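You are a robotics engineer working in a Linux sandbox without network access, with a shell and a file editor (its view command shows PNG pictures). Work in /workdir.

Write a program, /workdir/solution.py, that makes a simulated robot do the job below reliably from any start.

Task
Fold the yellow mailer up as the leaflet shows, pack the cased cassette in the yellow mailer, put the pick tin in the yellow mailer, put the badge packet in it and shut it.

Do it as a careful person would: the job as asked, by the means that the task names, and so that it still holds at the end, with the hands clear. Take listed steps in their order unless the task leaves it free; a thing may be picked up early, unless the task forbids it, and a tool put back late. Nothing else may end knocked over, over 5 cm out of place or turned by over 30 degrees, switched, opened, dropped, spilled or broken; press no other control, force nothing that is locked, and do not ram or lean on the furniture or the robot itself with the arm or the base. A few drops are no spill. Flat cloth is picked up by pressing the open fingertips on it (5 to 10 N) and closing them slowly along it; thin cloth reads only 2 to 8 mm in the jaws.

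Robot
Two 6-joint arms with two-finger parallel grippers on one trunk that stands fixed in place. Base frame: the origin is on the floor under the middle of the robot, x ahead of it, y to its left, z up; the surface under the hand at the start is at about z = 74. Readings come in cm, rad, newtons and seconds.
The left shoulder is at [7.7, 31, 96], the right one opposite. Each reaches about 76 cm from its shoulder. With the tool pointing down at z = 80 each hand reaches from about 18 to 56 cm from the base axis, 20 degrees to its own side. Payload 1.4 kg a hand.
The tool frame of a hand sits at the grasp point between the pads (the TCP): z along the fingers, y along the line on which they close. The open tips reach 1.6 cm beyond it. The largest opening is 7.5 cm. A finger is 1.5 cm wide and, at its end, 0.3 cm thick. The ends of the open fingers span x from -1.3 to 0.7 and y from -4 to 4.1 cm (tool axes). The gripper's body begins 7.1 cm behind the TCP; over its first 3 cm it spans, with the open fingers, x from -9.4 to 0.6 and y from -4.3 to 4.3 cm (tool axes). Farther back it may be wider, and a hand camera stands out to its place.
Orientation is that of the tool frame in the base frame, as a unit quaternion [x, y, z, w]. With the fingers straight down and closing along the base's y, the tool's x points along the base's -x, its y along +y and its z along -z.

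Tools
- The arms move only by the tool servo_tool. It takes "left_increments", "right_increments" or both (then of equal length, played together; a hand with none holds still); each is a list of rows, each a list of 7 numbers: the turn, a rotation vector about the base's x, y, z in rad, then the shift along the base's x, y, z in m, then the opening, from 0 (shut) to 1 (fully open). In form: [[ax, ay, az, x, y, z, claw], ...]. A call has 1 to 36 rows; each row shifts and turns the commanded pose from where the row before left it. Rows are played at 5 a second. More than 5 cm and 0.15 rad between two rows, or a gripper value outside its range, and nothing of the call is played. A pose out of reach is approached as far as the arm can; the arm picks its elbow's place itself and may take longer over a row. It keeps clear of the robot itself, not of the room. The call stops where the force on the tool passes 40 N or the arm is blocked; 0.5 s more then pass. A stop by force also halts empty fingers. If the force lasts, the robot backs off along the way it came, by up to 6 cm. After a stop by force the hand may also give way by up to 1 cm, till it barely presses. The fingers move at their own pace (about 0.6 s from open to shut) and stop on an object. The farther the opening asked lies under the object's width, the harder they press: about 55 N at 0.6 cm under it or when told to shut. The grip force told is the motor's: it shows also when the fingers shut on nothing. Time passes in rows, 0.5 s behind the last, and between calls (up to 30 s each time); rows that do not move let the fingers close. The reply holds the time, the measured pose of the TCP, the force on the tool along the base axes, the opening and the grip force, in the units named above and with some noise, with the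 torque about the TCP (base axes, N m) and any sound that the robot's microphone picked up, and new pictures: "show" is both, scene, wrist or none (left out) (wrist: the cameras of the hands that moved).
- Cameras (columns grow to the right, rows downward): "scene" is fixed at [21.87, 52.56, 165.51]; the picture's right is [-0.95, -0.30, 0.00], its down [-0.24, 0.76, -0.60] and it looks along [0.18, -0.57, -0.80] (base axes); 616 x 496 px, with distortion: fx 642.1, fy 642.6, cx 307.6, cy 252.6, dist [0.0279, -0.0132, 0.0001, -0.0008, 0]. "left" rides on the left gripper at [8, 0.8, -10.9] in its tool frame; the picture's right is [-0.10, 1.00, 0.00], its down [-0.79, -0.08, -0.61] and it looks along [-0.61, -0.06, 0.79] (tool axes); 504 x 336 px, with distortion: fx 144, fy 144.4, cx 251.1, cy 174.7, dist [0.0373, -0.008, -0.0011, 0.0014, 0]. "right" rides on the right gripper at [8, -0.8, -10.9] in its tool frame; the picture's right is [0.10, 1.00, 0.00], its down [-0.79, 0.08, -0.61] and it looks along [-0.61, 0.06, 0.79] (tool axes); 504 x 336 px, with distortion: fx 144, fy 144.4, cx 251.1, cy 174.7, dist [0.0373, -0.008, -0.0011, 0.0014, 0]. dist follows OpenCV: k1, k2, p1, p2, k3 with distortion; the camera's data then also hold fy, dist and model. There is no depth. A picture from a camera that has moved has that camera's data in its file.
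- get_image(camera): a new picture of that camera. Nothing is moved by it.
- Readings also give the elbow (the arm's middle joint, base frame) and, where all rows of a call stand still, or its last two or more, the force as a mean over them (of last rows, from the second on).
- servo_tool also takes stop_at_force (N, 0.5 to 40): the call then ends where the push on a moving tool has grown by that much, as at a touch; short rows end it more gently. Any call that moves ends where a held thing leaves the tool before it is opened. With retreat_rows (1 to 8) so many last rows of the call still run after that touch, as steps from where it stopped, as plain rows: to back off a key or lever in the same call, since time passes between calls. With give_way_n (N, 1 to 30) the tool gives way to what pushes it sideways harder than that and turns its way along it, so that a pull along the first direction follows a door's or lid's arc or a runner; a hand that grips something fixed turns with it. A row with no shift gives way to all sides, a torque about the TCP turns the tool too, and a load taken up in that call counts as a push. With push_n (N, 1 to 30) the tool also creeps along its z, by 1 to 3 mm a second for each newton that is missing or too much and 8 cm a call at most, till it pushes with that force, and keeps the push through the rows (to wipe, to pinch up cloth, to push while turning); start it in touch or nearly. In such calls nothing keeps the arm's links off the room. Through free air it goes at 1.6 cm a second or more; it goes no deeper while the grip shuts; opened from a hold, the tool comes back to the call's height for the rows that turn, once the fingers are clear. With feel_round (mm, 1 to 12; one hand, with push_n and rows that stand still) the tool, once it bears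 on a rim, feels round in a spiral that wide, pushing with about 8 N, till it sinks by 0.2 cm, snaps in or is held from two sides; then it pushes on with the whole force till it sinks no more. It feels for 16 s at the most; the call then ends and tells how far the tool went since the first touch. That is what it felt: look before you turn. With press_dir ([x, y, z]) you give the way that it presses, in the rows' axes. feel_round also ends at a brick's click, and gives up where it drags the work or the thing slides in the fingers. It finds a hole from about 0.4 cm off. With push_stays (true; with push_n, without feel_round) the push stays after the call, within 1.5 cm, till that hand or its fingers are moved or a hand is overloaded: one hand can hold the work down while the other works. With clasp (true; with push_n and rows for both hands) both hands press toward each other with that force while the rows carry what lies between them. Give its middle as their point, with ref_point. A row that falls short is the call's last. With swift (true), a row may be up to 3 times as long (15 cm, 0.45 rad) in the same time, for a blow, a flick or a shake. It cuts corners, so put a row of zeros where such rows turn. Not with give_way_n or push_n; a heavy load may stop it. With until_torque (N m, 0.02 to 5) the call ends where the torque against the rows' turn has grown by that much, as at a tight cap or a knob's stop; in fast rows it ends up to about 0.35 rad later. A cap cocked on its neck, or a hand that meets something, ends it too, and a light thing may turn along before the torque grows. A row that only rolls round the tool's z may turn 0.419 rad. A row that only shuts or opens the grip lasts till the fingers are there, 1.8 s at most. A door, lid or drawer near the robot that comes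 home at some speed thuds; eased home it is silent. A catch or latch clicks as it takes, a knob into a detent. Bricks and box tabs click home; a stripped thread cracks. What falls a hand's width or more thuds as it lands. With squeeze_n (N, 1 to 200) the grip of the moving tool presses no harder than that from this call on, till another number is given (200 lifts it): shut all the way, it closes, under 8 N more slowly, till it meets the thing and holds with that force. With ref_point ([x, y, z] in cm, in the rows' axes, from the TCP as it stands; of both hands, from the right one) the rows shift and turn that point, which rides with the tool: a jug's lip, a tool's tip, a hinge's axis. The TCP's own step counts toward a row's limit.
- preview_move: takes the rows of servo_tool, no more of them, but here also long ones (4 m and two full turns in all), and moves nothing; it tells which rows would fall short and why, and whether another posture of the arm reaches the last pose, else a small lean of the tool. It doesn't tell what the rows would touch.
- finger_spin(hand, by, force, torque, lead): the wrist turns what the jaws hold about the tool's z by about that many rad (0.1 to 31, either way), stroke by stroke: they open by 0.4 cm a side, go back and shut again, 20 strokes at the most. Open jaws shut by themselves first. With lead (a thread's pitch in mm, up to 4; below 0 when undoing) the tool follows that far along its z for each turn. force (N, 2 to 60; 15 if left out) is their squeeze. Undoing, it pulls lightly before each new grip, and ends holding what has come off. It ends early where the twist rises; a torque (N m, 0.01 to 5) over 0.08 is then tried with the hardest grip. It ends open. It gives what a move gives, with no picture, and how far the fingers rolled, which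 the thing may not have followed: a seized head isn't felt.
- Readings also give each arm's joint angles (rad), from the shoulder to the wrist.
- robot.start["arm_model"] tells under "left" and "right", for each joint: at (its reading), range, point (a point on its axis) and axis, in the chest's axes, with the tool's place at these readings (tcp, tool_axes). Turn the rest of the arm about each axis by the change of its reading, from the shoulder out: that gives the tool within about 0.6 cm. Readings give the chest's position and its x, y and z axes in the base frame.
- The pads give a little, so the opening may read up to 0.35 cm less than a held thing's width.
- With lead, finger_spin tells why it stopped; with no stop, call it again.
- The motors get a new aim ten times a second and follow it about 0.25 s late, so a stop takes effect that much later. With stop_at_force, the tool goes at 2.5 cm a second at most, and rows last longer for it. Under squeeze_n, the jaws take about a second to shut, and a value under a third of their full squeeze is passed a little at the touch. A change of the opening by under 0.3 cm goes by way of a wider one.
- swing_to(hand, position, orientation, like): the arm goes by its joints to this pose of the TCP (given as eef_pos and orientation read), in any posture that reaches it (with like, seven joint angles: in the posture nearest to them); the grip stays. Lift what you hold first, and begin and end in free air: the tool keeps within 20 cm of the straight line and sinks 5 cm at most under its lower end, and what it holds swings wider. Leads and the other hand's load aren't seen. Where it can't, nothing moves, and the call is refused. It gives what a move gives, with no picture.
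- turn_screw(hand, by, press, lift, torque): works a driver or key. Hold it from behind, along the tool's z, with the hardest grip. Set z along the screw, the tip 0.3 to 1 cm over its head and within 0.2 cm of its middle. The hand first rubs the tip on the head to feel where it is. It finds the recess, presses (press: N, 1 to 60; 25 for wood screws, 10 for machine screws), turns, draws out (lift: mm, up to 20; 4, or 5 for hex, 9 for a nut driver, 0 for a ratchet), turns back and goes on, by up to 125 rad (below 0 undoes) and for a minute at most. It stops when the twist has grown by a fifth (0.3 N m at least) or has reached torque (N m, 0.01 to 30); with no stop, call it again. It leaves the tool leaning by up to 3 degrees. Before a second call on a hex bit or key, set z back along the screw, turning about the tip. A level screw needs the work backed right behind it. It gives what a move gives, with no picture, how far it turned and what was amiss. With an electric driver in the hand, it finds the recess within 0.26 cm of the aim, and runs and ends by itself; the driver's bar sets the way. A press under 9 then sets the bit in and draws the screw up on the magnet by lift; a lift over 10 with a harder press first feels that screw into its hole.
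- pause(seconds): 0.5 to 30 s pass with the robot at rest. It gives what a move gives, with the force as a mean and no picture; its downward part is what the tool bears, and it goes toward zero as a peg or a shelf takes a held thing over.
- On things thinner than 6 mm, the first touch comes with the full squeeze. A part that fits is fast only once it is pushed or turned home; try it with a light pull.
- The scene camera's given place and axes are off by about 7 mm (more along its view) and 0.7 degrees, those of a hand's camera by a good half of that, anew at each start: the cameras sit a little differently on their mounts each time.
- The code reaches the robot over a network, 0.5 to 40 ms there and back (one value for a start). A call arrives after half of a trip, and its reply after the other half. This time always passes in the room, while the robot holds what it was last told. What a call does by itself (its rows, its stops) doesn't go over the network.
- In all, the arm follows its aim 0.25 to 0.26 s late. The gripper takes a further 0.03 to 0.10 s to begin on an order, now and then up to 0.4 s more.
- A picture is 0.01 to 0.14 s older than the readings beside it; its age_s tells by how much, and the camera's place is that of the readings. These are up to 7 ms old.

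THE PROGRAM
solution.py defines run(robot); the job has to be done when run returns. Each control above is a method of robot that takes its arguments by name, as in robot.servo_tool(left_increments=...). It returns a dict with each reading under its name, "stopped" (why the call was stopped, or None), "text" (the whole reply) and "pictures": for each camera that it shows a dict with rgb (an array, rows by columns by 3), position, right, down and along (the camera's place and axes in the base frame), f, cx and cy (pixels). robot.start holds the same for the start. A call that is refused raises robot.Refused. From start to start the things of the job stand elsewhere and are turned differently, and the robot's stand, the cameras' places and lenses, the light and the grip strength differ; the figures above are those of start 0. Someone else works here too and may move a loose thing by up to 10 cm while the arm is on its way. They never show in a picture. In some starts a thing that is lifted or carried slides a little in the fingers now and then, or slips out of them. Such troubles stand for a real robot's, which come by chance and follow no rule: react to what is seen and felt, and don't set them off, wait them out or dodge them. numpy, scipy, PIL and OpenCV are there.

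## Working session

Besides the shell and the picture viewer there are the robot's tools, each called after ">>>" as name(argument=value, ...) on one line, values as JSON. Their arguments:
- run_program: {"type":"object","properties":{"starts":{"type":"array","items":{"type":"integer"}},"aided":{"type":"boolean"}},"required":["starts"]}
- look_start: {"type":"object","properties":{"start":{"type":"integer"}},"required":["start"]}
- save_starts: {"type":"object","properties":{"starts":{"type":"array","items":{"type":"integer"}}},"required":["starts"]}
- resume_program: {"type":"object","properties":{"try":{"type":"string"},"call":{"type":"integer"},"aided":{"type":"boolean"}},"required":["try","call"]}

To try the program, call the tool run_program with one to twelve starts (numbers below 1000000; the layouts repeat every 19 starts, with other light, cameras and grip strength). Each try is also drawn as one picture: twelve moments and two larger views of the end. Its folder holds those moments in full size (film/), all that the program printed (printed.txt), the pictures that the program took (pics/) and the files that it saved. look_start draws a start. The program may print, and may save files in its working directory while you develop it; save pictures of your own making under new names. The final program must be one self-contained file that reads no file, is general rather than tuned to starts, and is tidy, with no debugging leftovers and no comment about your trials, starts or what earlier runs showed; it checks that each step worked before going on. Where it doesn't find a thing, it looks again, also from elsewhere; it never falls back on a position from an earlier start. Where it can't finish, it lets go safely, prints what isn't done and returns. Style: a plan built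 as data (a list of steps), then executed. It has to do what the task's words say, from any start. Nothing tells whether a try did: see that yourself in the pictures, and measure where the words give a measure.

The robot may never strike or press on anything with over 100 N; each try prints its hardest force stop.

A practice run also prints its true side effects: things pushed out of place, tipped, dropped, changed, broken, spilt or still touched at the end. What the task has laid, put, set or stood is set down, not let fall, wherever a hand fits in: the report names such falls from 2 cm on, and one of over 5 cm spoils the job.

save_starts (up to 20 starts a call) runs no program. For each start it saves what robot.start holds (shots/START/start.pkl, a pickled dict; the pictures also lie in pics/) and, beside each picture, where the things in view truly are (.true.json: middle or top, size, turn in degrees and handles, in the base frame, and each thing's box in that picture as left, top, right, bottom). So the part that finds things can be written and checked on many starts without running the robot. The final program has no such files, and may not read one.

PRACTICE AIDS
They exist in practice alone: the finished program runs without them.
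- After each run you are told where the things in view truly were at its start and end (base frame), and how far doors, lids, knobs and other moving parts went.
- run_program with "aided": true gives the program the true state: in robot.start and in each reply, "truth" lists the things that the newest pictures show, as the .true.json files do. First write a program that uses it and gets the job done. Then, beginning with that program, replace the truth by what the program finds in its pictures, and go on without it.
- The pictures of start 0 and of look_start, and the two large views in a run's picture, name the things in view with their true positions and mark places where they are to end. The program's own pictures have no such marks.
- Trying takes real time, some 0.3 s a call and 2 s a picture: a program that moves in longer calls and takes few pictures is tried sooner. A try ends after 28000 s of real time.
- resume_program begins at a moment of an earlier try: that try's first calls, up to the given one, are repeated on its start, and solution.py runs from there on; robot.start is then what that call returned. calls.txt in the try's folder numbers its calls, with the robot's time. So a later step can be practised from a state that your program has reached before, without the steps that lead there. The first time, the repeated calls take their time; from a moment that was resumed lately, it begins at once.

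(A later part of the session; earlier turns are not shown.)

```bash
cd /workdir; cat dev/x_common.py dev/x_cal.py; cat dev/x17.py
```

```text
import pickle, time
RECORD=True
np.set_printoptions(precision=2,suppress=True,linewidth=200)
def thing(r,name):
    for t in r.get('truth',[]):
        if t['name']==name: return t
def angles(r):
    return {t['name'][14:]:t['now'] for t in r.get('truth',[]) if 'now' in t and t['name'].startswith('yellow')}
def mailer_true(r):
    m=thing(r,'yellow mailer')
    return m and frame([m['centre'][0],m['centre'][1],TABLE],turn(Z,m['yaw']))
HAND=np.array([[x,y,z] for x in(-9.4,0.6) for y in(-4.3,4.3) for z in(-7.1,-10)]+[[x,y,z] for x in(6.7,9.3) for y in(-2,2) for z in(-9.6,-12.2)]+[[x,y,-20] for x in(-7.4,-1.4) for y in(-3,3)])
class Lab:
    def __init__(s,robot,start):
        if STATE: robot.start['arm_model']=STATE['arm']
        s.H=Hands(robot); s.M=mailer_true(robot.start); s.robot=robot; s.A={}; s.shown={}; s.calls=0
        for h in SIDES:
            s.H.arm[h].error=np.array(CAL[start,h]); s.H.aim[h]=s.H.pose(h)
            s.H.opening[h]=min(7.5,max(0.0,s.H.width(h)))
        old=robot.servo_tool
        if STATE:
            s.calls=STATE['call']; s.A=STATE['A']; s.shown=dict(s.A)
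            for h in SIDES:
                s.H.command[h]=np.array(STATE['command'][h]); s.H.opening[h]=STATE['opening'][h]; s.H.aim[h]=s.H.arm[h].actual(s.H.command[h])
        s.log={}; s.start=start
        if STATE: s.M=np.array(STATE['M']); s.log[STATE['step']]=STATE
        def counted(**k):
            s.calls+=1; r=old(**k); s.A.update(angles(r))
            return r
        class R: servo_tool=staticmethod(counted)
        s.H.robot=R; wait=robot.pause
        def pause(**k): s.calls+=1; return wait(**k)
        class W: pass
        s.robot=W(); s.robot.pause=pause; s.robot.start=robot.start; s.real=robot; s.n=0; s.step=''
        s.tip={h:np.array([0.05,0,1.6]) for h in SIDES}
    def mark(s,step):
        s.log[step]=dict(step=step,start=s.start,call=s.calls,A=dict(s.A),M=s.M.tolist(),arm=s.robot.start['arm_model'],command={h:s.H.command[h].tolist() for h in SIDES},opening={h:float(s.H.opening[h]) for h in SIDES})
        pickle.dump(s.log,open('log.pkl','wb'))
    def P(s,p,yaw=0,lean=0,toward=0,w=0,tip=(0.05,0,1.6)):
        R=s.M[:3,:3]@attitude(yaw+90,lean,toward+90); return frame(carry(s.M,p)-R@tip,R),w,np.array(tip)
    def side(s,sg,x,y,z,lean=60,w=3.75,yaw=0):
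        return s.P((sg*x,y,z),yaw,lean,sg*90+yaw,w,(0.05,-sg*(w/2+0.3),1.6))
    def go(s,l=None,r=None,**k):
        p={}
        for h,a in (('left',l),('right',r)):
            if a is not None:
                a=a if isinstance(a,list) else [a]
                p[h]=[b[:2] for b in a]
                if len(a[-1])>2: s.tip[h]=a[-1][2]
                for b in a:
                    q=carry(b[0],HAND); d=np.maximum(q[:,0]-16,np.maximum(q[:,2]-86.3,abs(q[:,1])-42)).min()
                    if d<0.5: print('PLATE',h,round(d,1))
                    if q[:,2].min()<74.3: print('TABLE',h,round(q[:,2].min(),1))
        out=s.H.move(p,**k)
        for h in p:
            e=np.linalg.norm(gap(s.H.command[h],s.H.read_pose(h))[:3])
            if e>3.8: print('LAG',h,round(e,1))
        return out
    def grip(s,h,w,**k):
        return s.H.move({h:[(s.H.aim[h],w)]},**k)
    def up(s,h,dz,w=None):
        return frame(s.H.aim[h][:3,3]+[0,0,dz],s.H.aim[h][:3,:3]),s.H.opening[h] if w is None else w
    def at(s,h): return carry(invert(s.M),carry(s.H.pose(h),s.tip[h]))
    def sync(s):
        m=mailer_true(s.H.reading)
        if m is not None: s.M=m
    def moved(s,T,g,w=None):
        return s.M@T@invert(s.M)@g[0],g[1] if w is None else w,g[2]
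    def hold(s,h,x,y,lean=0,toward=0,w=7.5,yaw=0,deep=1.6,first=9):
        while toward==0 and lean<35 and min(s.H.arm[h].solve(s.H.arm[h].command_for(s.P((x,y,z),yaw,lean,toward)[0]))[1] for z in (first,-deep))<0.08: lean+=5
        s.go(**{h[0]:[s.P((x,y,first),yaw,lean,toward,w),s.P((x,y,1),yaw,lean,toward,w)]})
        s.go(**{h[0]:s.P((x,y,0.3-deep),yaw,lean,toward,w)},step=0.7); s.say('hold',h[0])
    def say(s,tag,hands=''):
        H=s.H; r=H.reading; o=f"{tag}[{s.calls}]"
        if RECORD:
            pics={}; tr={}
            for c in ('scene','left','right'):
                g=s.real.get_image(camera=c); s.calls+=1; p=dict(g['pictures'][c]); p['rgb']=cv2.imencode('.png',p['rgb'])[1]; pics[c]=p
                tr.update({t['name']:t for t in g.get('truth',[])}); s.A.update(angles(g))
            if s.n==0: print(list(g.keys()))
            pickle.dump(dict(tag=s.step+' '+tag,pictures=pics,truth=tr,A=dict(s.A),reading={k:v for k,v in r.items() if k not in('pictures','truth')},last={k:v for k,v in g.items() if k not in('pictures','truth')}),open(f'm{s.n:03d}.pkl','wb')); s.n+=1
        for h in SIDES:
            if h[0] in hands:
                p=carry(invert(s.M),carry(H.pose(h),s.tip[h])); f=s.M[:3,:3].T@H.force(h)
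                o+=f" {h[0]}({p[0]:.1f},{p[1]:.1f},{p[2]:.1f} F{f[0]:.0f},{f[1]:.0f},{f[2]:.0f} w{H.width(h):.1f})"
        m=mailer_true(r); d=gap(np.eye(4),invert(s.M)@m) if m is not None else np.zeros(6); t=thing(r,'yellow mailer')
        ab=lambda n:''.join(w[0] for w in n.split())
        s.A.update(angles(r))
        for k,v in angles(r).items():
            if abs(v-s.shown.get(k,0))>1.5: o+=f" {ab(k)}{v:.0f}"; s.shown[k]=v
        if t and (abs(d).max()>0.15 or abs(d[5])>0.015 or t['tilt']>1): o+=f" M{d[0]:.1f},{d[1]:.1f},{np.degrees(d[5]):.0f},t{t['tilt']}"
        if r['stopped']: o+=' STOP '+str(r['stopped'])[:60]
        o+=''.join(' '+l for l in r['text'].split('\n') if 'sound' in l or 'hear' in l or 'click' in l)
        print(o)
def which(robot):
    if STATE: return STATE['start']
    c=thing(robot.start,'yellow mailer')['centre']
    return {34:12,36:5,39:2,33:6}[round(c[0])]

def guarded(f):
    def run(robot):
        try: f(robot)
        except Exception as e:
            import traceback; t=traceback.extract_tb(e.__traceback__); print('FAIL',repr(e)[:300],[(a.name,a.lineno) for a in t[1:4]])
    return run

def steps(robot,plan):
    L=Lab(robot,which(robot)); names=[p[0] for p in plan]
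    for name,f,*a in plan[names.index(STATE['step'])+1 if STATE else 0:]:
        print('#',name); L.step=name; f(L,*a); L.sync(); L.mark(name)
CAL={(5, 'right'): [0.91456, 0.33806, -0.11304, -0.00337, -0.00863, -0.00884, -0.17985, -0.08594, -0.00615, 0.00469, 0.00963, -0.04287, -0.1712, -0.08146, -0.08277, -0.04861, -0.01797, 0.00622, -0.12708, 0.13315, 0.03824, -0.02809, 0.04719, 0.03761, -0.00424, 0.00701, 0.0057, 0.01349, -0.01274, 0.00288, 0.12915, 0.218, -0.1709, -0.00348, -0.00231, -0.00112], (5, 'left'): [0.26932, -0.18416, -0.27489, 0.00889, -0.00966, -0.00437, -0.17482, 0.0833, -0.01497, -0.01051, -0.01302, -0.03506, -0.20941, 0.10357, -0.01029, -0.04979, 0.01001, 0.1067, -0.06265, -0.01205, 0.08304, 0.07065, -0.05197, 0.08357, 0.0021, 0.00236, 0.00182, -0.01372, 0.00627, 0.02952, -0.32703, -0.2363, -0.38292, 0.00479, 0.00336, 0.00032], (2, 'right'): [0.96968, 0.42203, -0.07378, -0.00649, -0.0112, 0.00178, -0.19924, -0.11831, -0.00402, 0.00596, -0.01142, -0.11349, -0.17832, -0.10742, -0.0977, -0.03328, -0.03186, 0.0374, -0.11181, 0.11808, 0.12281, 0.00201, -0.00488, 0.12207, 0.00085, 0.00774, 0.00607, 0.00931, 0.00211, -0.05339, -0.00996, -0.01843, -0.56068, -0.00644, -0.00233, -0.00152], (2, 'left'): [-0.70947, -0.82526, -0.51602, 0.01632, -0.02205, 0.01131, -0.24121, -0.11966, -0.02809, -0.03104, -0.01607, -0.12697, -0.27207, -0.13487, -0.10547, -0.00189, -0.00171, 0.05298, 0.03665, -0.08049, 0.08909, -0.06361, 0.02101, 0.09128, -0.00542, 0.00377, 0.00569, -0.04863, -0.03439, -0.02087, 0.29221, 0.10632, -0.41667, 0.00214, -0.00195, 0.00016], (12, 'right'): [1.51637, 0.05177, 0.03124, -0.00776, -0.01398, 0.00783, -0.22378, -0.06882, 0.0017, -0.02431, 0.04649, -0.08797, -0.20038, -0.05529, -0.07541, -0.08162, 0.01336, 0.09391, -0.10047, 0.0477, -0.00957, -0.0403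, 0.01943, -0.00959, 0.00375, 0.01032, 0.00834, 0.0177, 0.02418, 0.04861, 0.18536, 0.08854, 0.0441, -0.00626, -0.0077, 0.00087], (12, 'left'): [-0.06893, -0.35663, -0.28204, 0.00928, -0.01659, -0.00089, -0.08385, -0.08167, -0.01536, 0.07955, 0.04152, -0.01762, -0.08698, -0.08403, -0.01403, -0.04197, -0.0501, 0.23135, -0.02238, -0.07393, 0.12693, -0.04274, 0.02838, 0.12914, 0.00042, 0.00734, -0.00011, -0.00073, 0.02456, 0.00093, 0.19627, 0.14353, -0.58992, 0.00336, -0.00831, -0.00082], (6, 'right'): [1.34104, -0.08701, 0.10729, -0.00868, -0.00633, -0.00053, -0.16404, -0.05104, 0.00584, -0.0409, 0.02316, -0.10804, -0.17359, -0.0568, -0.04672, -0.0546, 0.01491, 0.12017, -0.06393, 0.03107, 0.06429, -0.09271, -0.02607, 0.06373, -0.00025, 0.0065, 0.00587, 0.01876, -0.0325, -0.06807, 0.42482, -0.11825, -0.29451, -0.00274, -0.00534, -0.00159], (6, 'left'): [-1.90219, -0.25113, -0.15143, 0.00751, -0.01587, 0.00872, -0.18044, 0.08869, -0.00824, 0.06702, -0.05122, -0.20577, -0.25392, 0.13024, -0.00767, -0.06526, 0.02357, 0.22407, -0.07832, 0.00844, 0.02295, -0.01521, -0.02334, 0.02156, -0.00418, 0.0076, -0.00307, -0.07767, -0.02018, 0.01064, 0.07179, -0.10656, -0.0983, 0.0012, -0.00789, 0.00021]}
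def back_ear(L,h):
    go=L.go; S=L.say; sg=SIDES[h]; o='left' if sg>0 else 'right'; n=h+' back ear'
    mv=lambda pts,**k: go(**{h[0]:[L.side(sg,p[0],9.5,p[1],p[2] if len(p)>2 else 62) for p in pts]},**k)
    go(**{h[0]:L.side(sg,17,5,12,40),o[0]:L.P((-sg*5,5,12),0,15,0,4)}); L.hold(o,-sg*3.5,9.5,10,w=4,deep=3.4,first=9); mv([(15.8,2)])
    for k in range(5):
        mv([(15.6,-0.4)],step=1); mv([(12.8,-0.3)],step=0.5)
        if k and L.A.get(n,0)>8: break
        mv([(12,-0.4)]+[(9+3.2*np.cos(a),0.15+4.6*np.sin(a)) for a in np.radians(range(10,61,10))],step=1)
        mv([(15,4.5),(15.8,1.5)],step=1.5); S('off')
    mv([(*spot('right back ear',{'right back ear':a},13,9.5,0)[::2],max(52,62-a/10)) for a in [*range(10,171,16),180,190]],step=1.2)
    mv([(6,4,52),(8,8,52)],step=2); go(**{h[0]:L.side(sg,14,3,14,30),o[0]:L.up(o,11)}); S('free')
    assert L.A[n]>80
def back_ears(L):
    L.say('start')
    back_ear(L,'left'); L.sync(); back_ear(L,'right')
def pinch_back(L,b,lean=0):
    go=L.go; P=L.P
    G=lambda dz,w:P(spot('right back ear',{'right back ear':L.A['right back ear'],'back wall':b},12.8,10.1,0.15)+[0,0,dz],0,lean,0,w,(0,0,0.9))
    go(r=G(5,3)); go(r=G(0,3),step=1.5); L.grip('right',0); L.say('pinch','r')
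    return G(0,0)
def walls(L):
    go=L.go; S=L.say; P=L.P
    go(l=P((-14,-2,14),w=0))
    g=pinch_back(L,0)
    M2=frame((35,-6.5,TABLE),turn(Z,-90)); g=(M2@invert(L.M)@g[0],*g[1:]); L.M=M2; go(r=g,step=1.5); S('moved','r')
    B=lambda a,dy=0:L.moved(frame((0,dy,0))@placement('back wall',{'back wall':a}),g,0)
    go(r=[B(a) for a in range(10,61,10)],step=1.5); S('bw','r')
    go(r=[B(45,1),B(27,3.5)],step=1.5); L.grip('right',3); L.sync(); S('rel','r')
    b=L.A['back wall']; g=pinch_back(L,b)
def tilt(L):
    go=L.go; S=L.say; P=L.P; g=(L.H.aim['right'],0,np.array([0,0,0.9]))
    B=lambda a,dy=0:L.moved(frame((0,dy,0))@placement('back wall',{'back wall':a}),g,0)
    L.hold('left',-7,-7.6,20,-90,0,-90,2.0,10)
    F=lambda a:L.moved(about(np.array([0,-5.9,0.15]),X,a),g,0)
    go(r=[F(a) for a in range(8,65,8)],step=1.5); S('tip','lr')
    go(r=[F(a) for a in range(56,23,-8)],step=2); go(l=L.P((-12,-7.6,12),-90,20,-90))
    go(r=[F(a) for a in (16,8,0)],step=2); S('down','r')
def front(L):
    go=L.go; S=L.say; P=L.P
    a0=L.A['front wall']; assert a0>10
    def att(a,beta):
        z=heading(90-beta); return placement('front wall',{'front wall':a})[:3,:3]@np.c_[np.cross(Z,z),Z,z]
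    def G(a,ah,w,u=5.6,off=0.15,beta=45,back=0,side=0,deep=0):
        R=att(ah,beta); tip=np.array([0.05,side*w/2,1.6]); p=spot('front wall',{'front wall':a},-5,-5.9-u,off)-back*R[:,2]-deep*Z
        return L.M@frame(p-R@tip,R),w,tip
    go(l=[P((-12,-10,13),-45,20,-45,4),G(a0,55,4,6.0,-0.9,back=5,side=-1)],step=3)
    go(l=G(a0,55,4,5.8,-0.9,side=-1),step=1)
    go(l=[G(40,58,2.5,5.5,0,side=-1),G(60,60,0,5.5,deep=0.8)],step=0.7); S('pinch','l')
    M0=L.M; M1=frame((35,-8,TABLE),turn(Z,-90)); path=[]
    for a in (*range(70,121,10),126): L.M=blend(M0,M1,min(1,(a-60)/50)); path.append(G(a,a,0,5.5,deep=0.2+a/150))
    go(l=path,step=1.5); S('126','l'); L.sync()
    L.hold('right',4.6,3.0,w=3,deep=3.6,first=12)
    go(l=[G(140,120,2.4,6.2,0,side=-1),G(152,108,3.3,6.4,0,40,side=-1),G(166,96,3.8,6.4,0,38,side=-1)],step=1)
    go(l=[G(180,94,3.8,6.6,0,38,side=-1)],step=0.7); S('flat','l')
    L.robot.pause(seconds=30)
    go(l=[G(a,90,3.8,6.2,0,38,side=-1) for a in (165,150,135,120,105,90)]+[G(80,90,3.8,6.2,-0.7,38,side=-1),G(80,90,3.8,6.2,-0.7,38,5,side=-1)],step=1.5); S('off','l')
    go(l=P((-16,-5,13),w=7.5))
def front_ear(L,h):
    go=L.go; S=L.say; P=L.P; sg=SIDES[h]; fw=L.A['front wall']; assert fw>60; n=h+' front ear'; o='left' if sg>0 else 'right'
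    L.hold(o,-sg*16.5,0,deep=2.0,first=12); L.sync(); go(**{h[0]:L.up(h,13)})
    R=np.c_[-sg*X,sg*Z,Y]; tip=np.array([0,0,1.6])
    def G(a,w,back=0,ah=None):
        F={'front wall':fw,n:a}; p=spot(n,F,sg*12.9,-10.7,0.15); Q=placement(n,{**F,n:ah or a})[:3,:3]@R
        return L.M@frame(p-Q@tip-back*Q[:,2],Q),w,tip
    mv=lambda p,**k: go(**{h[0]:p},**k); a0=L.A[n]
    mv([G(a0,4,7,28)]); mv([G(a0,4,0,28)],step=1.5); mv([G(28,0)],step=0.7); S('pinch',h[0])
    mv([G(a,0) for a in (*range(40,161,12),168)],step=1,rest=15); S('ear',h[0])
    mv([G(a,0) for a in range(150,89,-12)],step=1.5); mv([G(90,3)]); mv([G(90,3,8)],step=2); S('out',h[0])
def hold_back(L):
    go=L.go; S=L.say; P=L.P; n='right back ear'; tip=np.array([0,0,0.9])
    L.hold('left',-16.5,-2,25,deep=2.4,first=12); go(r=L.up('right',13)); L.sync()
    for last in (0,1):
        b=L.A['back wall']
        def G(a,w,back=0):
            F={'back wall':a,n:90}; Q=attitude(90,a-b,90); p=spot(n,F,12.3,11.2,0.15)
            return L.M@frame(p-Q@tip-back*Q[:,2],Q),w,tip
        go(r=G(b,3,5)); go(r=G(b,3),step=1.5); L.grip('right',0); S('pinch','r')
        top=min(95,b+62)
        go(r=[G(a,0) for a in np.linspace(b,top,8)[1:]],step=1.5,rest=15); S('up','r')
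        if last: break
        go(r=[G(a,0) for a in np.linspace(top,40,5)[1:]],step=1.5)
        L.grip('right',3); go(r=G(40,3,5)); L.sync(); S('rel','r')
    go(l=P((-20,-2,8),0,25,0,7.5)); S('free')
def chain(sg,o,t,i,s,off=0):
    h='right' if sg>0 else 'left'
    return spot(h+' inner wall',{h+' outer wall':o,h+' wall top':t,h+' inner wall':i},sg*(17.32+s),0,off)
def curl(L,h):
    go=L.go; S=L.say; P=L.P; sg=SIDES[h]; o='left' if sg>0 else 'right'; y=0.5
    g=(L.H.aim[o],0,L.tip[o]); roll=lambda a:L.moved(about(np.array([-sg*9.32,0,0]),Y,-sg*a),g,0)
    def U(x,z,lean,w): 
        R=turn(Y,sg*lean)@attitude(90,30,90); tip=np.array([0.05,sg*w/2,1.6]); return L.M@frame([sg*x,y,z]-R@tip,R),w,tip
    mv=lambda p,**k: go(**{h[0]:p},**k)
    if sg<0: g=L.moved(about(np.array([0,5.9,0.15]),X,-4),g,0)
    go(**{o[0]:roll(9),h[0]:U(28,8,50,0)},step=2); S('roll',o[0])
    mv([U(26.5,1.5,55,0),U(21.5,1.5,55,0)],step=1.5)
    C=lambda a,b,s:np.abs(chain(sg,a,b,b,s)[::2])
    go(**{o[0]:roll(0),h[0]:U(*C(25,4,3.2),55,0)},step=1); S('lifted',h[0])
    mv([U(*C(a,a/8,2.8),55,0) for a in (40,55,70,85)],step=1.5); S('85',h[0])
    def V(psi,r,lean,w,ff=0): 
        a=np.radians(psi); return U(9.32-r*np.sin(a)-ff*np.cos(a),7.46+r*np.cos(a)-ff*np.sin(a),lean,w)
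    mv([V(10,3.4,55,3),V(20,3.5,52,5.5),V(45,3.8,42,6.2,0.4)],step=1.2); S('45',h[0])
    mv([V(70,4.1,28,6.4,0.5),V(95,4.5,14,6.4,0.5)],step=1); S('95',h[0])
    mv([V(120,5.0,0,5.8,0.4),V(138,5.8,-10,5.6,0.3)],step=1); S('140',h[0])
def seat(L,h):
    go=L.go; S=L.say; sg=SIDES[h]; y=0.5
    def U(x,z,lean,w): 
        R=turn(Y,sg*lean)@attitude(90,30,90); tip=np.array([0.05,sg*w/2,1.6]); return L.M@frame([sg*x,y,z]-R@tip,R),w,tip
    mv=lambda p,**k: go(**{h[0]:p},**k)
    l=np.radians(15)
    C=lambda w,s=4.9:U(9.5+s*np.sin(l)-w*np.cos(l),7.6-s*np.cos(l)-w*np.sin(l),-15,w)
    mv([C(4.6),C(1.6)],step=0.5); L.grip(h,0,rest=3); S('shut',h[0])
    mv([U(8.9,3,0,0)],step=0.5); S('upright',h[0])
    L.grip(h,0,squeeze_n=5,rest=3); S('light',h[0])
    mv([U(8.9,-1.5,0,0)],step=0.5); S('down',h[0])
    mv([U(8.9,1.5,0,1.2),U(8.9,2.5,0,2)],step=1,squeeze_n=200); S('up',h[0])
def swap(L):
    L.sync(); G=lambda w:L.P((-8.95,2.5,4.2),0,52,0,w)
    L.go(l=G(3),step=1.5); L.grip('left',0); L.say('hold','l')
    L.grip('right',3); L.go(r=[L.up('right',5),L.P((22,0,14),0,25,0)]); L.say('swap')
def away(L,h):
    L.grip(h,3); L.go(**{h[0]:[L.up(h,6),L.P((SIDES[h]*22,-2,16),0,20,0,7.5)]}); L.sync(); L.say('away')
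def free(L):
    for h in SIDES: L.grip(h,3)
    L.go(**{h[0]:(L.H.aim[h]@frame((0,0,-9)),3) for h in SIDES}); L.go(l=L.P((-22,-4,16),w=7.5),r=L.P((22,-4,16),w=7.5)); L.say('free')
def shift(L):
    g=pinch_back(L,L.A['back wall'])
    M2=frame((39.5,-6.5,TABLE),turn(Z,-90)); g=(M2@invert(L.M)@g[0],*g[1:]); L.M=M2; L.go(r=g,step=1.5); L.say('moved','r')
    L.grip('right',3); L.go(r=L.up('right',8)); L.go(r=L.P((16,5,14)))
def centre(L):
    h='left'; sg=-1; G=lambda z,w:L.P((sg*8.95,2.5,z),0,45,0,w); mv=lambda p,**k: L.go(l=p,**k)
    mv([L.P((sg*8.95,-3,12),0,45,0,3.5),G(3.5,3.5)],step=2); L.grip(h,0,rest=2); L.M=frame((39.5,-4,TABLE),turn(Z,-90)); mv(G(3.5,0),step=1.5); L.say('moved','l')
    L.grip(h,3); mv([L.P((sg*8.95,-3,12),0,45,0,3.5),L.P((sg*20,-2,18),0,20,0,4)]); L.sync(); L.say('free')
def item(L,n):
    t=thing(L.H.reading,n)
    if t is None: L.grip('left',L.H.opening['left']); t=thing(L.H.reading,n)
    return np.array(t['centre']),t['yaw']
def cassette(L):
    t=thing(L.robot.start,'cased cassette'); c,yaw=np.array(t['centre']),wrap(t['yaw'],180); go=L.go; tip=np.array([0,0,1.6])
    def G(z,w): R=attitude(yaw,0,0); return frame(np.r_[c[:2],TABLE+z]-R@tip,R),w,tip
    go(r=[G(14,5)],show='wrist'); L.say('over'); t=thing(L.H.reading,'cased cassette'); c,yaw=np.array(t['centre']),wrap(t['yaw'],180); go(r=[G(14,5)]); go(r=G(4.4,5),step=2); L.grip('right',0,squeeze_n=25,rest=2); L.say('grip','r')
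    go(r=G(16,0),step=2)
    def B(y,z,lean,w): R=attitude(180,lean,90); return L.M@frame(np.array([0,y,z])+R@[0,0,-4.4]-R@tip,R),w,tip
    go(r=[L.P((16,-2,17),90,10,0,0),B(1,11,8,0)]); go(r=[B(3,5,7,0),B(3.9,0.3,6,0)],step=1.5); L.say('in','r')
    go(r=B(3.9,0.3,6,3)); go(r=[B(3.7,3.5,8,3),B(1,11,10,3)],step=1.5,squeeze_n=200); go(r=L.P((20,-3,18),0,20,0,5)); L.say('out')
def flat(L,n,c,yaw,x):
    go=L.go; tip=np.array([0,0,1.6]); t=thing(L.robot.start,n); c,yaw=t['centre'][:2],wrap(t['yaw'],180)
    def G(z,w): R=attitude(yaw,26,yaw); return frame(np.r_[c,TABLE+z]-R@tip,R),w,tip
    go(l=G(12,7.5),show='wrist'); L.say('over'); t=thing(L.H.reading,n); c,yaw=t['centre'][:2],wrap(t['yaw'],180); go(l=G(12,7.5)); go(l=G(0.55,7.5),step=2); L.grip('left',0,squeeze_n=25,rest=2); L.say('grip','l')
    go(l=G(12,0),step=2)
    B=lambda y,z,w:L.P((x,y,z),0,26,0,w,tip)
    go(l=[L.P((-18,-2,13),0,26,0,0,tip),B(-1.2,11,0)]); go(l=B(-0.9,0.7,0),step=1.5); L.say('in','l')
    w=L.H.width('left')+0.8; go(l=B(-0.9,0.7,w)); go(l=B(-1.2,11,w),step=2,squeeze_n=200); go(l=L.P((-20,-3,16),0,20,0,5)); L.say('out')
def crease(L):
    go=L.go; S=L.say
    G=lambda z,w:L.P((-8.95,0.5,z),0,40,0,w)
    go(l=[L.P((-8.95,-3,11),0,40,0,3.2),G(4,3.2)],step=2); L.grip('left',0,rest=2); L.M=frame((41.5,-1,TABLE),turn(Z,-90)); go(l=G(4,0),step=1.5); S('moved','l'); L.sync()
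    def T(phi,th,w,back=0,ah=None,beta=35):
        F={'back wall':L.A['back wall'],'lid':phi,'tuck':th}
        z=-heading(90-beta); R=np.c_[np.cross(Z,z),Z,z]; tip=np.array([0,0,1.6])
        Q=placement('tuck',{**F,'tuck':th if ah is None else ah})[:3,:3]@R
        return L.M@frame(spot('tuck',F,4,24.75+4.2,0.15)-Q@[0,0,1.6+back],Q),w,tip
    go(r=T(0,0,5,5.5,15)); go(r=T(0,0,5,0,12),step=1.5); go(r=T(3,6,0),rest=2); S('pinch','r')
    go(r=[T(3-a/8.4,a,0) for a in (*range(20,91,14),92)],step=1.5); S('94','lr')
    go(r=[T(-(a-48)/6,a,0) for a in (80,65,48)],step=1.5); go(r=[T(0,48,4),T(0,48,4,5)],step=2); S('off')
    L.grip('left',3.2); go(l=[L.P((-8.95,-3,11),0,40,0,3.2),L.P((-20,-3,16),0,30,0,4)],r=[L.up('right',1),L.P((20,-3,22),0,30,0,4)]); S('free')
def wing(L,h,a,phi,w,back=0,ah=None,d=4.5,u=7.0,lean=48):
    sg=SIDES[h]; n=h+' lid wing'; F={'back wall':L.A['back wall'],'lid':phi,n:a}
    z=-np.cos(np.radians(lean))*Y-sg*np.sin(np.radians(lean))*X; y=sg*Z
    R=np.c_[np.cross(y,z),y,z]
    if (R[:,0]@X)*sg<0: R=R*[-1,-1,1]
    Q=placement(n,{**F,n:a if ah is None else ah})[:3,:3]@R; tip=np.array([0,0,1.6])
    return L.M@frame(spot(n,F,sg*(8.18+d),13.2+u,0.15)-Q@[0,0,1.6+back],Q),w,tip
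def wings(L):
    def both(pts,**k): L.go(**{h[0]:[wing(L,h,*p) for p in pts] for h in SIDES},**k)
    both([(0,0,5,5,18)]); both([(0,0,5,0,14)],step=1.5); both([(8,0,0)],rest=2); L.say('pinch','lr')
    both([(a,0,0) for a in (15,30,45,60,75,86,92)],step=1.5); L.say('92','lr')
    both([(92,p,0) for p in (8,16)],step=0.7); L.say('16','lr')
    both([(92,p,0) for p in (24,32)],step=0.7); L.say('32','lr')
def leave_wing(L,h,phi):
    L.go(**{h[0]:[wing(L,h,90,phi,2.5),wing(L,h,90,phi,2.5,3.5)]},step=1.5)
    L.go(**{h[0]:(L.M@frame((SIDES[h]*10,0,1))@invert(L.M)@L.H.aim[h],2.5)}); L.say('left wing',h[0])
def tuck(L):
    go=L.go; S=L.say
    def T(phi,th,r,lean,w,off=0,x=0):
        F={'back wall':L.A['back wall'],'lid':phi,'tuck':th}
        R=attitude(90,lean,90); tip=np.array([0.05,0,1.6])
        return L.M@frame(spot('tuck',F,x,24.75+r,-off)-R@tip,R),w,tip
    leave_wing(L,'right',32)
    go(r=[L.P((20,-3,23),0,20,0,0),T(32,45,3,15,0,4,2)]); go(r=T(32,50,3,15,0,0.2,2),step=1); S('on','r')
    leave_wing(L,'left',32); go(l=L.P((-22,-4,18),0,20,0,4)); L.sync()
    for p in (36,40,45,50,56,62,70):
        go(r=T(p,52+(p-32)/4,3,15,0,0.2,2),step=0.8); S(str(p),'r')
    go(r=L.up('right',12),step=1); S('free','r')
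def press(L):
    go=L.go; S=L.say; x=0
    def A(y,z,x=3): return L.P((x,y,z),-90,54,-90,5.5,(0.05,0,1.6))
    go(l=[A(9,11,-15),A(11.2,6,-13),A(11.2,5)]); S('behind','l')
    go(l=A(7.5,5),step=0.7); S('stop','l'); L.sync()
    bias=np.zeros(3)
    def B(y,z,lean,w=7.5,tag='',f=1,**k):
        R=turn(X,lean)@turn(Y,20)@attitude(180); tip=np.array([0.7,f*w/2,1.6]); p=np.array([x,y,z])
        go(r=(L.M@frame(p+bias-R@tip,R),w,tip),**k); bias[1:]=np.clip(bias+0.7*(p-L.at('right')),-2.5,2.5)[1:]; S(tag+str(bias[1:]),'r')
    B(-6,20,15,tag='over'); B(-6,15.8,15,step=1,tag='on')
    for y,z in ((-6.1,14),(-5.5,12.3),(-4.3,11.2),(-4.1,10.8)): B(y,z,18,step=0.6)
    B(-4.1,10.4,22,5.6,step=0.6); B(-4.2,9.4,27,5.3,step=0.6); B(-4.4,8.4,32,5.2,step=0.6)
    bias[1]=0; B(-0.3,10.5,20,6,f=-1,step=0.6);  B(-0.4,10.0,5,7.5,f=-1,step=0.6); B(-0.6,8.5,0,f=-1,step=0.6); B(-0.6,6.8,0,f=-1,step=0.6,tag='shut')
    go(r=L.up('right',10),step=1); S('free','r'); go(l=[A(11.2,5),A(11.2,7,-14)]); L.robot.pause(seconds=20); go(r=L.P((20,-3.5,18),0,0,0,7)); S('end')
@guarded
def run(robot):
    steps(robot,[('ears',back_ears),('walls',walls),('tilt',tilt),('shift',shift),('front',front),('rfe',front_ear,'right'),('lfe',front_ear,'left'),('back',hold_back),('lcurl',curl,'left'),('lseat',seat,'left'),('swap',swap),('rcurl',curl,'right'),('laway',away,'left'),('rseat',seat,'right'),('raway',away,'right'),('centre',centre),('cassette',cassette),('tin',flat,'pick tin',(27.3,22.3),62,3.2),('packet',flat,'badge packet',(37.1,27.4),-1,-3.2),('crease',crease),('wings',wings),('tuck',tuck),('press',press)])
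```

```bash
cd /workdir; cat runs/065_start6/printed.txt | cut -c1-170; tail -3 runs/065_start6/calls.txt | cut -c1-200
```

```text
# ears
['stopped', 'text', 'taken', 'truth', 'pictures']
start[0]
hold[6] r(3.3,9.6,0.2 F2,-5,20 w4.0)
off[14] lbe21 M0.0,0.0,-1,t0
free[22] lbe90 M0.0,0.0,-1,t0
hold[28] l(-3.2,9.6,0.2 F-3,-6,11 w4.0)
off[36] M-0.8,0.2,0,t0
off[43] rbe15 M-0.9,0.3,0,t0
free[51] rbe90 M-0.9,0.3,0,t0
# walls
pinch[58] r(9.0,10.0,3.9 F-1,-0,-0 w0.2)
moved[62] r(9.1,9.2,4.0 F-1,1,1 w0.2) M0.1,-0.9,-1,t1
bw[66] r(8.9,4.9,5.8 F0,1,5 w0.2) bw59 M-0.2,0.2,0,t0
rel[71] r(9.0,8.1,5.4 F-0,-2,0 w3.0) bw21
pinch[77] r(8.8,8.4,5.2 F0,1,1 w0.2) M-0.1,0.0,-1,t0
# tilt
hold[82] l(-7.0,-7.5,0.2 F-3,-2,12 w0.0)
tip[86] r(10.1,-3.9,14.9 F2,5,-0 w0.2) l(-6.4,-7.6,0.3 F-1,-2,12 w0.0) rbe86 lfe2 low2 fw51 bw27 lbe86 M1.3,-3.6,-8,t52
down[92] r(8.8,8.6,5.1 F1,-7,-0 w0.2) rbe89 bw20 low1 fw22 M0.0,-0.3,0,t4
# shift
pinch[98] r(8.9,8.5,5.3 F-1,0,0 w0.2)
moved[102] r(8.9,8.2,5.2 F3,-10,2 w0.2) M-0.1,-0.4,0,t1
# front
pinch[111] l(-4.2,-7.9,5.5 F0,-2,2 w0.2) fw53 M1.1,1.3,-1,t3
126[115] l(-4.3,-1.5,5.2 F-0,-5,4 w0.2) lfe-0 fw122 M1.1,1.2,-1,t1
hold[120] r(4.4,3.0,0.2 F3,-5,19 w3.0) M-0.1,-0.0,-1,t0
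flat[125] l(-5.0,-2.0,3.2 F-6,-4,13 w3.8) lfe-16 fw143 rfe-16 M-0.1,-0.0,-1,t0
off[130] l(-8.1,-7.8,9.8 F2,0,-4 w3.8) lfe-11 fw86 rfe-11 M0.0,0.0,-1,t0
# rfe
hold[136] l(-16.4,0.0,0.1 F-1,-2,8 w7.5)
pinch[143] r(12.2,-5.0,5.0 F1,-2,2 w0.2) rfe28 M0.2,-0.4,0,t0
ear[148] r(5.7,-5.4,4.9 F1,2,1 w0.2) rfe162 M0.2,-0.2,0,t0
out[154] r(9.0,-3.0,12.8 F-0,1,-3 w3.0) rfe90 M0.2,-0.2,0,t0
# lfe
hold[159] r(16.4,0.1,0.4 F1,-5,16 w7.5)
pinch[166] l(-12.4,-4.7,5.3 F-2,-2,1 w0.2) lfe28 fw84
ear[171] l(-5.2,-5.4,5.1 F1,2,1 w0.2) lfe165 fw86
out[177] l(-9.1,-2.9,12.6 F-0,1,-2 w3.0) lfe91
# back
hold[182] l(-16.3,-2.0,0.3 F-2,-7,18 w7.5)
pinch[189] r(8.8,9.7,5.2 F-1,1,1 w0.2)
up[193] r(8.9,3.5,6.1 F1,0,3 w0.2) rbe91 bw82 M-0.0,0.2,0,t0
rel[199] r(9.0,5.9,10.4 F0,0,-2 w3.0) rbe90 bw37
pinch[205] r(8.8,8.0,6.1 F-1,0,0 w0.2)
up[209] r(8.9,2.3,5.4 F1,-0,4 w0.2) bw92
free[213] M-0.0,0.1,1,t0
# lcurl
roll[217] r(9.7,2.6,5.6 F0,-0,0 w0.2) row8 bw89 M-0.0,0.2,-1,t8
lifted[222] l(-19.5,0.2,4.7 F-2,-2,-2 w0.0) liw8 rbe92 lwt9 row1 low23 M0.0,0.0,-1,t1
85[226] l(-9.6,0.5,10.6 F-3,-2,1 w0.0) liw4 lwt5 low86 lbe89
45[230] l(-6.4,0.8,10.3 F-2,-1,0 w6.2) lwt33 liw14 low90 M0.3,0.0,0,t0
95[234] l(-4.4,1.0,7.6 F-1,-1,2 w6.5) lwt81 liw10 M0.3,0.0,0,t0
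140[238] l(-4.5,1.2,4.0 F-0,-1,2 w5.6) liw33 lwt99 M0.3,0.0,0,t0
# lseat
shut[243] l(-7.5,1.6,4.1 F-3,-3,5 w1.2) liw110 lwt70 rbe94 M0.9,0.2,-1,t1
upright[247] l(-8.1,1.3,3.8 F2,0,2 w0.8) liw120 lwt60 M1.0,0.1,0,t0
light[251] l(-8.2,1.3,3.8 F3,1,2 w0.9) M1.0,0.1,0,t0
down[255] l(-8.2,1.9,1.1 F-0,-2,10 w0.9) liw98 lfe90 lwt82 M1.0,0.1,0,t0 heard: click, click
up[259] l(-8.5,0.5,2.1 F4,2,-2 w2.0)
# swap
hold[264] l(-9.2,2.4,3.9 F0,2,0 w0.9) rbe92 M-0.3,0.2,-1,t1
swap[269] rbe90 M-0.3,0.2,-1,t1
# rcurl
roll[273] l(-9.9,1.8,3.7 F2,0,-0 w0.9) M-0.5,-0.4,0,t6
lifted[278] r(20.1,0.8,5.1 F2,3,-4 w0.0) riw9 rwt9 row20 M-0.6,-0.1,0,t1
85[282] r(10.0,0.8,10.9 F3,2,0 w0.0) riw5 rwt6 row82 M-0.6,-0.1,0,t1
45[286] r(6.8,1.1,10.4 F4,1,2 w6.2) rwt28 riw13 row90 M-0.7,-0.0,1,t1
95[290] r(4.9,1.3,7.3 F1,-0,3 w6.4) rwt92 riw10 M-0.7,-0.0,1,t1
140[294] r(4.8,1.5,3.7 F2,-2,2 w5.6) riw42 rwt99 M-0.5,-0.0,0,t1
# laway
away[299] riw36
# rseat
shut[304] r(5.7,2.8,4.2 F1,-0,6 w0.9) riw113 rwt67 bw87 M-2.6,1.6,0,t2
upright[308] r(8.6,1.9,3.7 F-4,1,1 w0.8) riw116 rwt63 M-0.5,0.5,0,t2
light[312] r(8.8,1.6,3.5 F-2,-1,1 w0.9) riw113 rwt67 M-0.3,0.4,0,t0
down[316] r(8.7,2.1,1.2 F2,-10,30 w1.0) riw90 rwt91 M-0.5,0.6,0,t0 heard: click, click
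up[320] r(9.6,0.3,2.1 F-1,1,-1 w2.0) M1.1,0.0,-4,t0
# raway
away[325]
# centre
moved[331] l(-8.7,2.6,3.2 F3,1,1 w0.9) liw100 lwt80 M0.4,0.3,-1,t0
free[336]
# cassette
over[340]
grip[346] r(32.4,10.8,4.1 F-1,-1,0 w1.6)
in[352] r(0.7,3.1,4.6 F3,-4,0 w1.6) l-2 M-0.0,0.5,-2,t0
out[358] M-0.0,0.5,-3,t0
# tin
over[362]
grip[368] l(-25.9,-14.8,0.2 F0,0,3 w4.7)
in[374] l(3.0,-1.2,0.4 F-1,-0,2 w4.7)
out[380] M0.1,-0.1,1,t0
# packet
over[384]
grip[390] l(-32.2,-5.0,0.3 F0,-1,-1 w4.9)
in[396] l(-3.5,-0.4,1.3 F-1,-1,1 w4.9) bw84 M-0.0,0.2,-1,t0
out[402] M-0.4,0.1,-2,t0
# crease
moved[408] l(-8.5,0.5,4.0 F-1,-1,0 w0.9) M0.6,-0.1,-1,t0
pinch[414] r(4.6,7.0,23.2 F1,-2,0 w0.2) tf8 l3
94[418] r(4.4,5.1,19.6 F3,-3,4 w0.2) l(-9.6,0.6,4.0 F-0,1,-1 w0.9) tf93 l-8 M-0.6,0.3,0,t0
off[423] tf47 l1 M-0.7,0.3,0,t0
free[428] M-0.7,0.3,0,t0
# wings
pinch[434] r(13.3,6.5,14.4 F1,-2,0 w0.2) l(-12.6,7.1,14.6 F-1,-10,-0 w0.2) llw10 rlw7 M-0.3,0.4,-2,t0
92[438] r(8.4,2.9,14.9 F2,0,-0 w0.2) l(-7.7,2.9,15.1 F-5,-7,-0 w0.2) llw87 rlw95 M0.8,0.5,3,t1
16[442] r(8.4,1.2,13.6 F-0,2,4 w0.2) l(-7.6,1.3,13.7 F2,2,1 w0.2) l15 M1.1,0.7,3,t1
32[446] r(8.5,-0.3,11.9 F0,1,5 w0.2) l(-7.6,-0.4,11.8 F0,-0,3 w0.2) l31 M1.0,0.7,3,t1
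# tuck
left wing[451] r(18.8,-4.0,13.4 F-3,1,-3 w2.5) tf45 rlw84 M0.0,0.1,0,t2
on[456] r(2.7,-1.2,19.5 F-1,3,5 w0.0) M-0.2,0.0,0,t1
left wing[461] l(-17.9,-3.7,13.6 F4,2,-3 w2.5) tf51 l28 llw83 M-0.3,-0.1,0,t0
36[466] r(2.8,-1.6,18.4 F-5,9,4 w0.0) tf68 rlw82
40[470] r(2.6,-2.3,17.7 F0,3,3 w0.0) tf75
45[474] r(2.6,-3.0,16.9 F-2,4,3 w0.0) tf82
50[478] r(2.6,-3.8,16.0 F-4,4,4 w0.0) tf89
56[482] r(2.8,-5.0,14.4 F-0,1,3 w0.0) tf86 l20 rlw54 llw74
62[486] r(2.8,-6.0,12.9 F-1,4,4 w0.0) tf81 rlw53 l17 llw70
70[490] r(2.7,-6.5,11.3 F1,0,2 w0.0) tf88
free[494] r(2.7,-6.5,22.6 F2,-2,-2 w0.0) tf49 llw50 l15
# press
behind[498] l(3.2,11.5,5.6 F4,8,-1 w5.5)
stop[502] l(3.0,8.2,5.1 F3,8,-1 w5.5) M0.6,-2.9,7,t0
over[0.25 0.33][506] r(0.8,-6.4,19.5 F1,-3,-1 w7.5) tf46 l8 M-0.5,-0.5,-3,t1
on[0.29 0.06][510] r(0.6,-6.1,16.2 F-0,-1,3 w7.5) tf41 M-0.5,-0.5,-3,t0
[ 0.23 -0.3 ][514] r(0.5,-6.0,14.5 F-1,-2,5 w7.5) tf51 M-0.5,-0.5,-3,t2
[ 1.06 -0.24][518] r(0.6,-6.7,12.2 F0,-6,4 w7.4) tf77 M-0.6,-0.5,-3,t4
[2.5  0.79][522] r(0.8,-6.8,9.7 F2,-11,0 w7.4) tf105 M-0.6,-0.1,0,t4
LAG right 5.5
[2.5  1.46][526] r(1.4,-6.8,9.8 F1,-12,-1 w7.4) tf107 M-0.2,0.6,5,t2
[2.5  1.38][530] r(1.3,-4.5,10.5 F-1,-3,2 w5.6) tf96 M-0.1,0.6,5,t2
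[1.88 1.11][534] r(1.1,-3.3,9.8 F-1,-3,2 w5.3) tf93 M-0.1,0.6,5,t2
[0.68 0.59][538] r(0.7,-2.7,9.1 F0,1,-0 w5.2) l14 tf57 M-0.0,0.5,3,t0
[0.09 0.05][542] r(0.6,-0.4,11.3 F1,-2,-0 w6.0) M-0.0,0.5,3,t0
[ 0.11 -0.08][546] r(0.6,-0.4,10.2 F2,-4,-0 w7.5) tf54 M-0.0,0.4,3,t0
[ 0.02 -0.07][550] r(0.5,-0.5,8.5 F1,-2,-0 w7.5) M-0.0,0.4,3,t0
shut[-0.06 -0.21][554] r(0.6,-0.5,7.0 F-1,-1,3 w7.5) M-0.0,0.4,3,t0
free[558] r(0.8,-0.9,16.2 F-0,-2,-1 w7.5) tf34 l11 M-0.1,0.1,2,t0
end[564] M-0.0,-0.1,3,t0
565 466.6 s get_image
566 466.6 s get_image
567 466.6 s get_image
```

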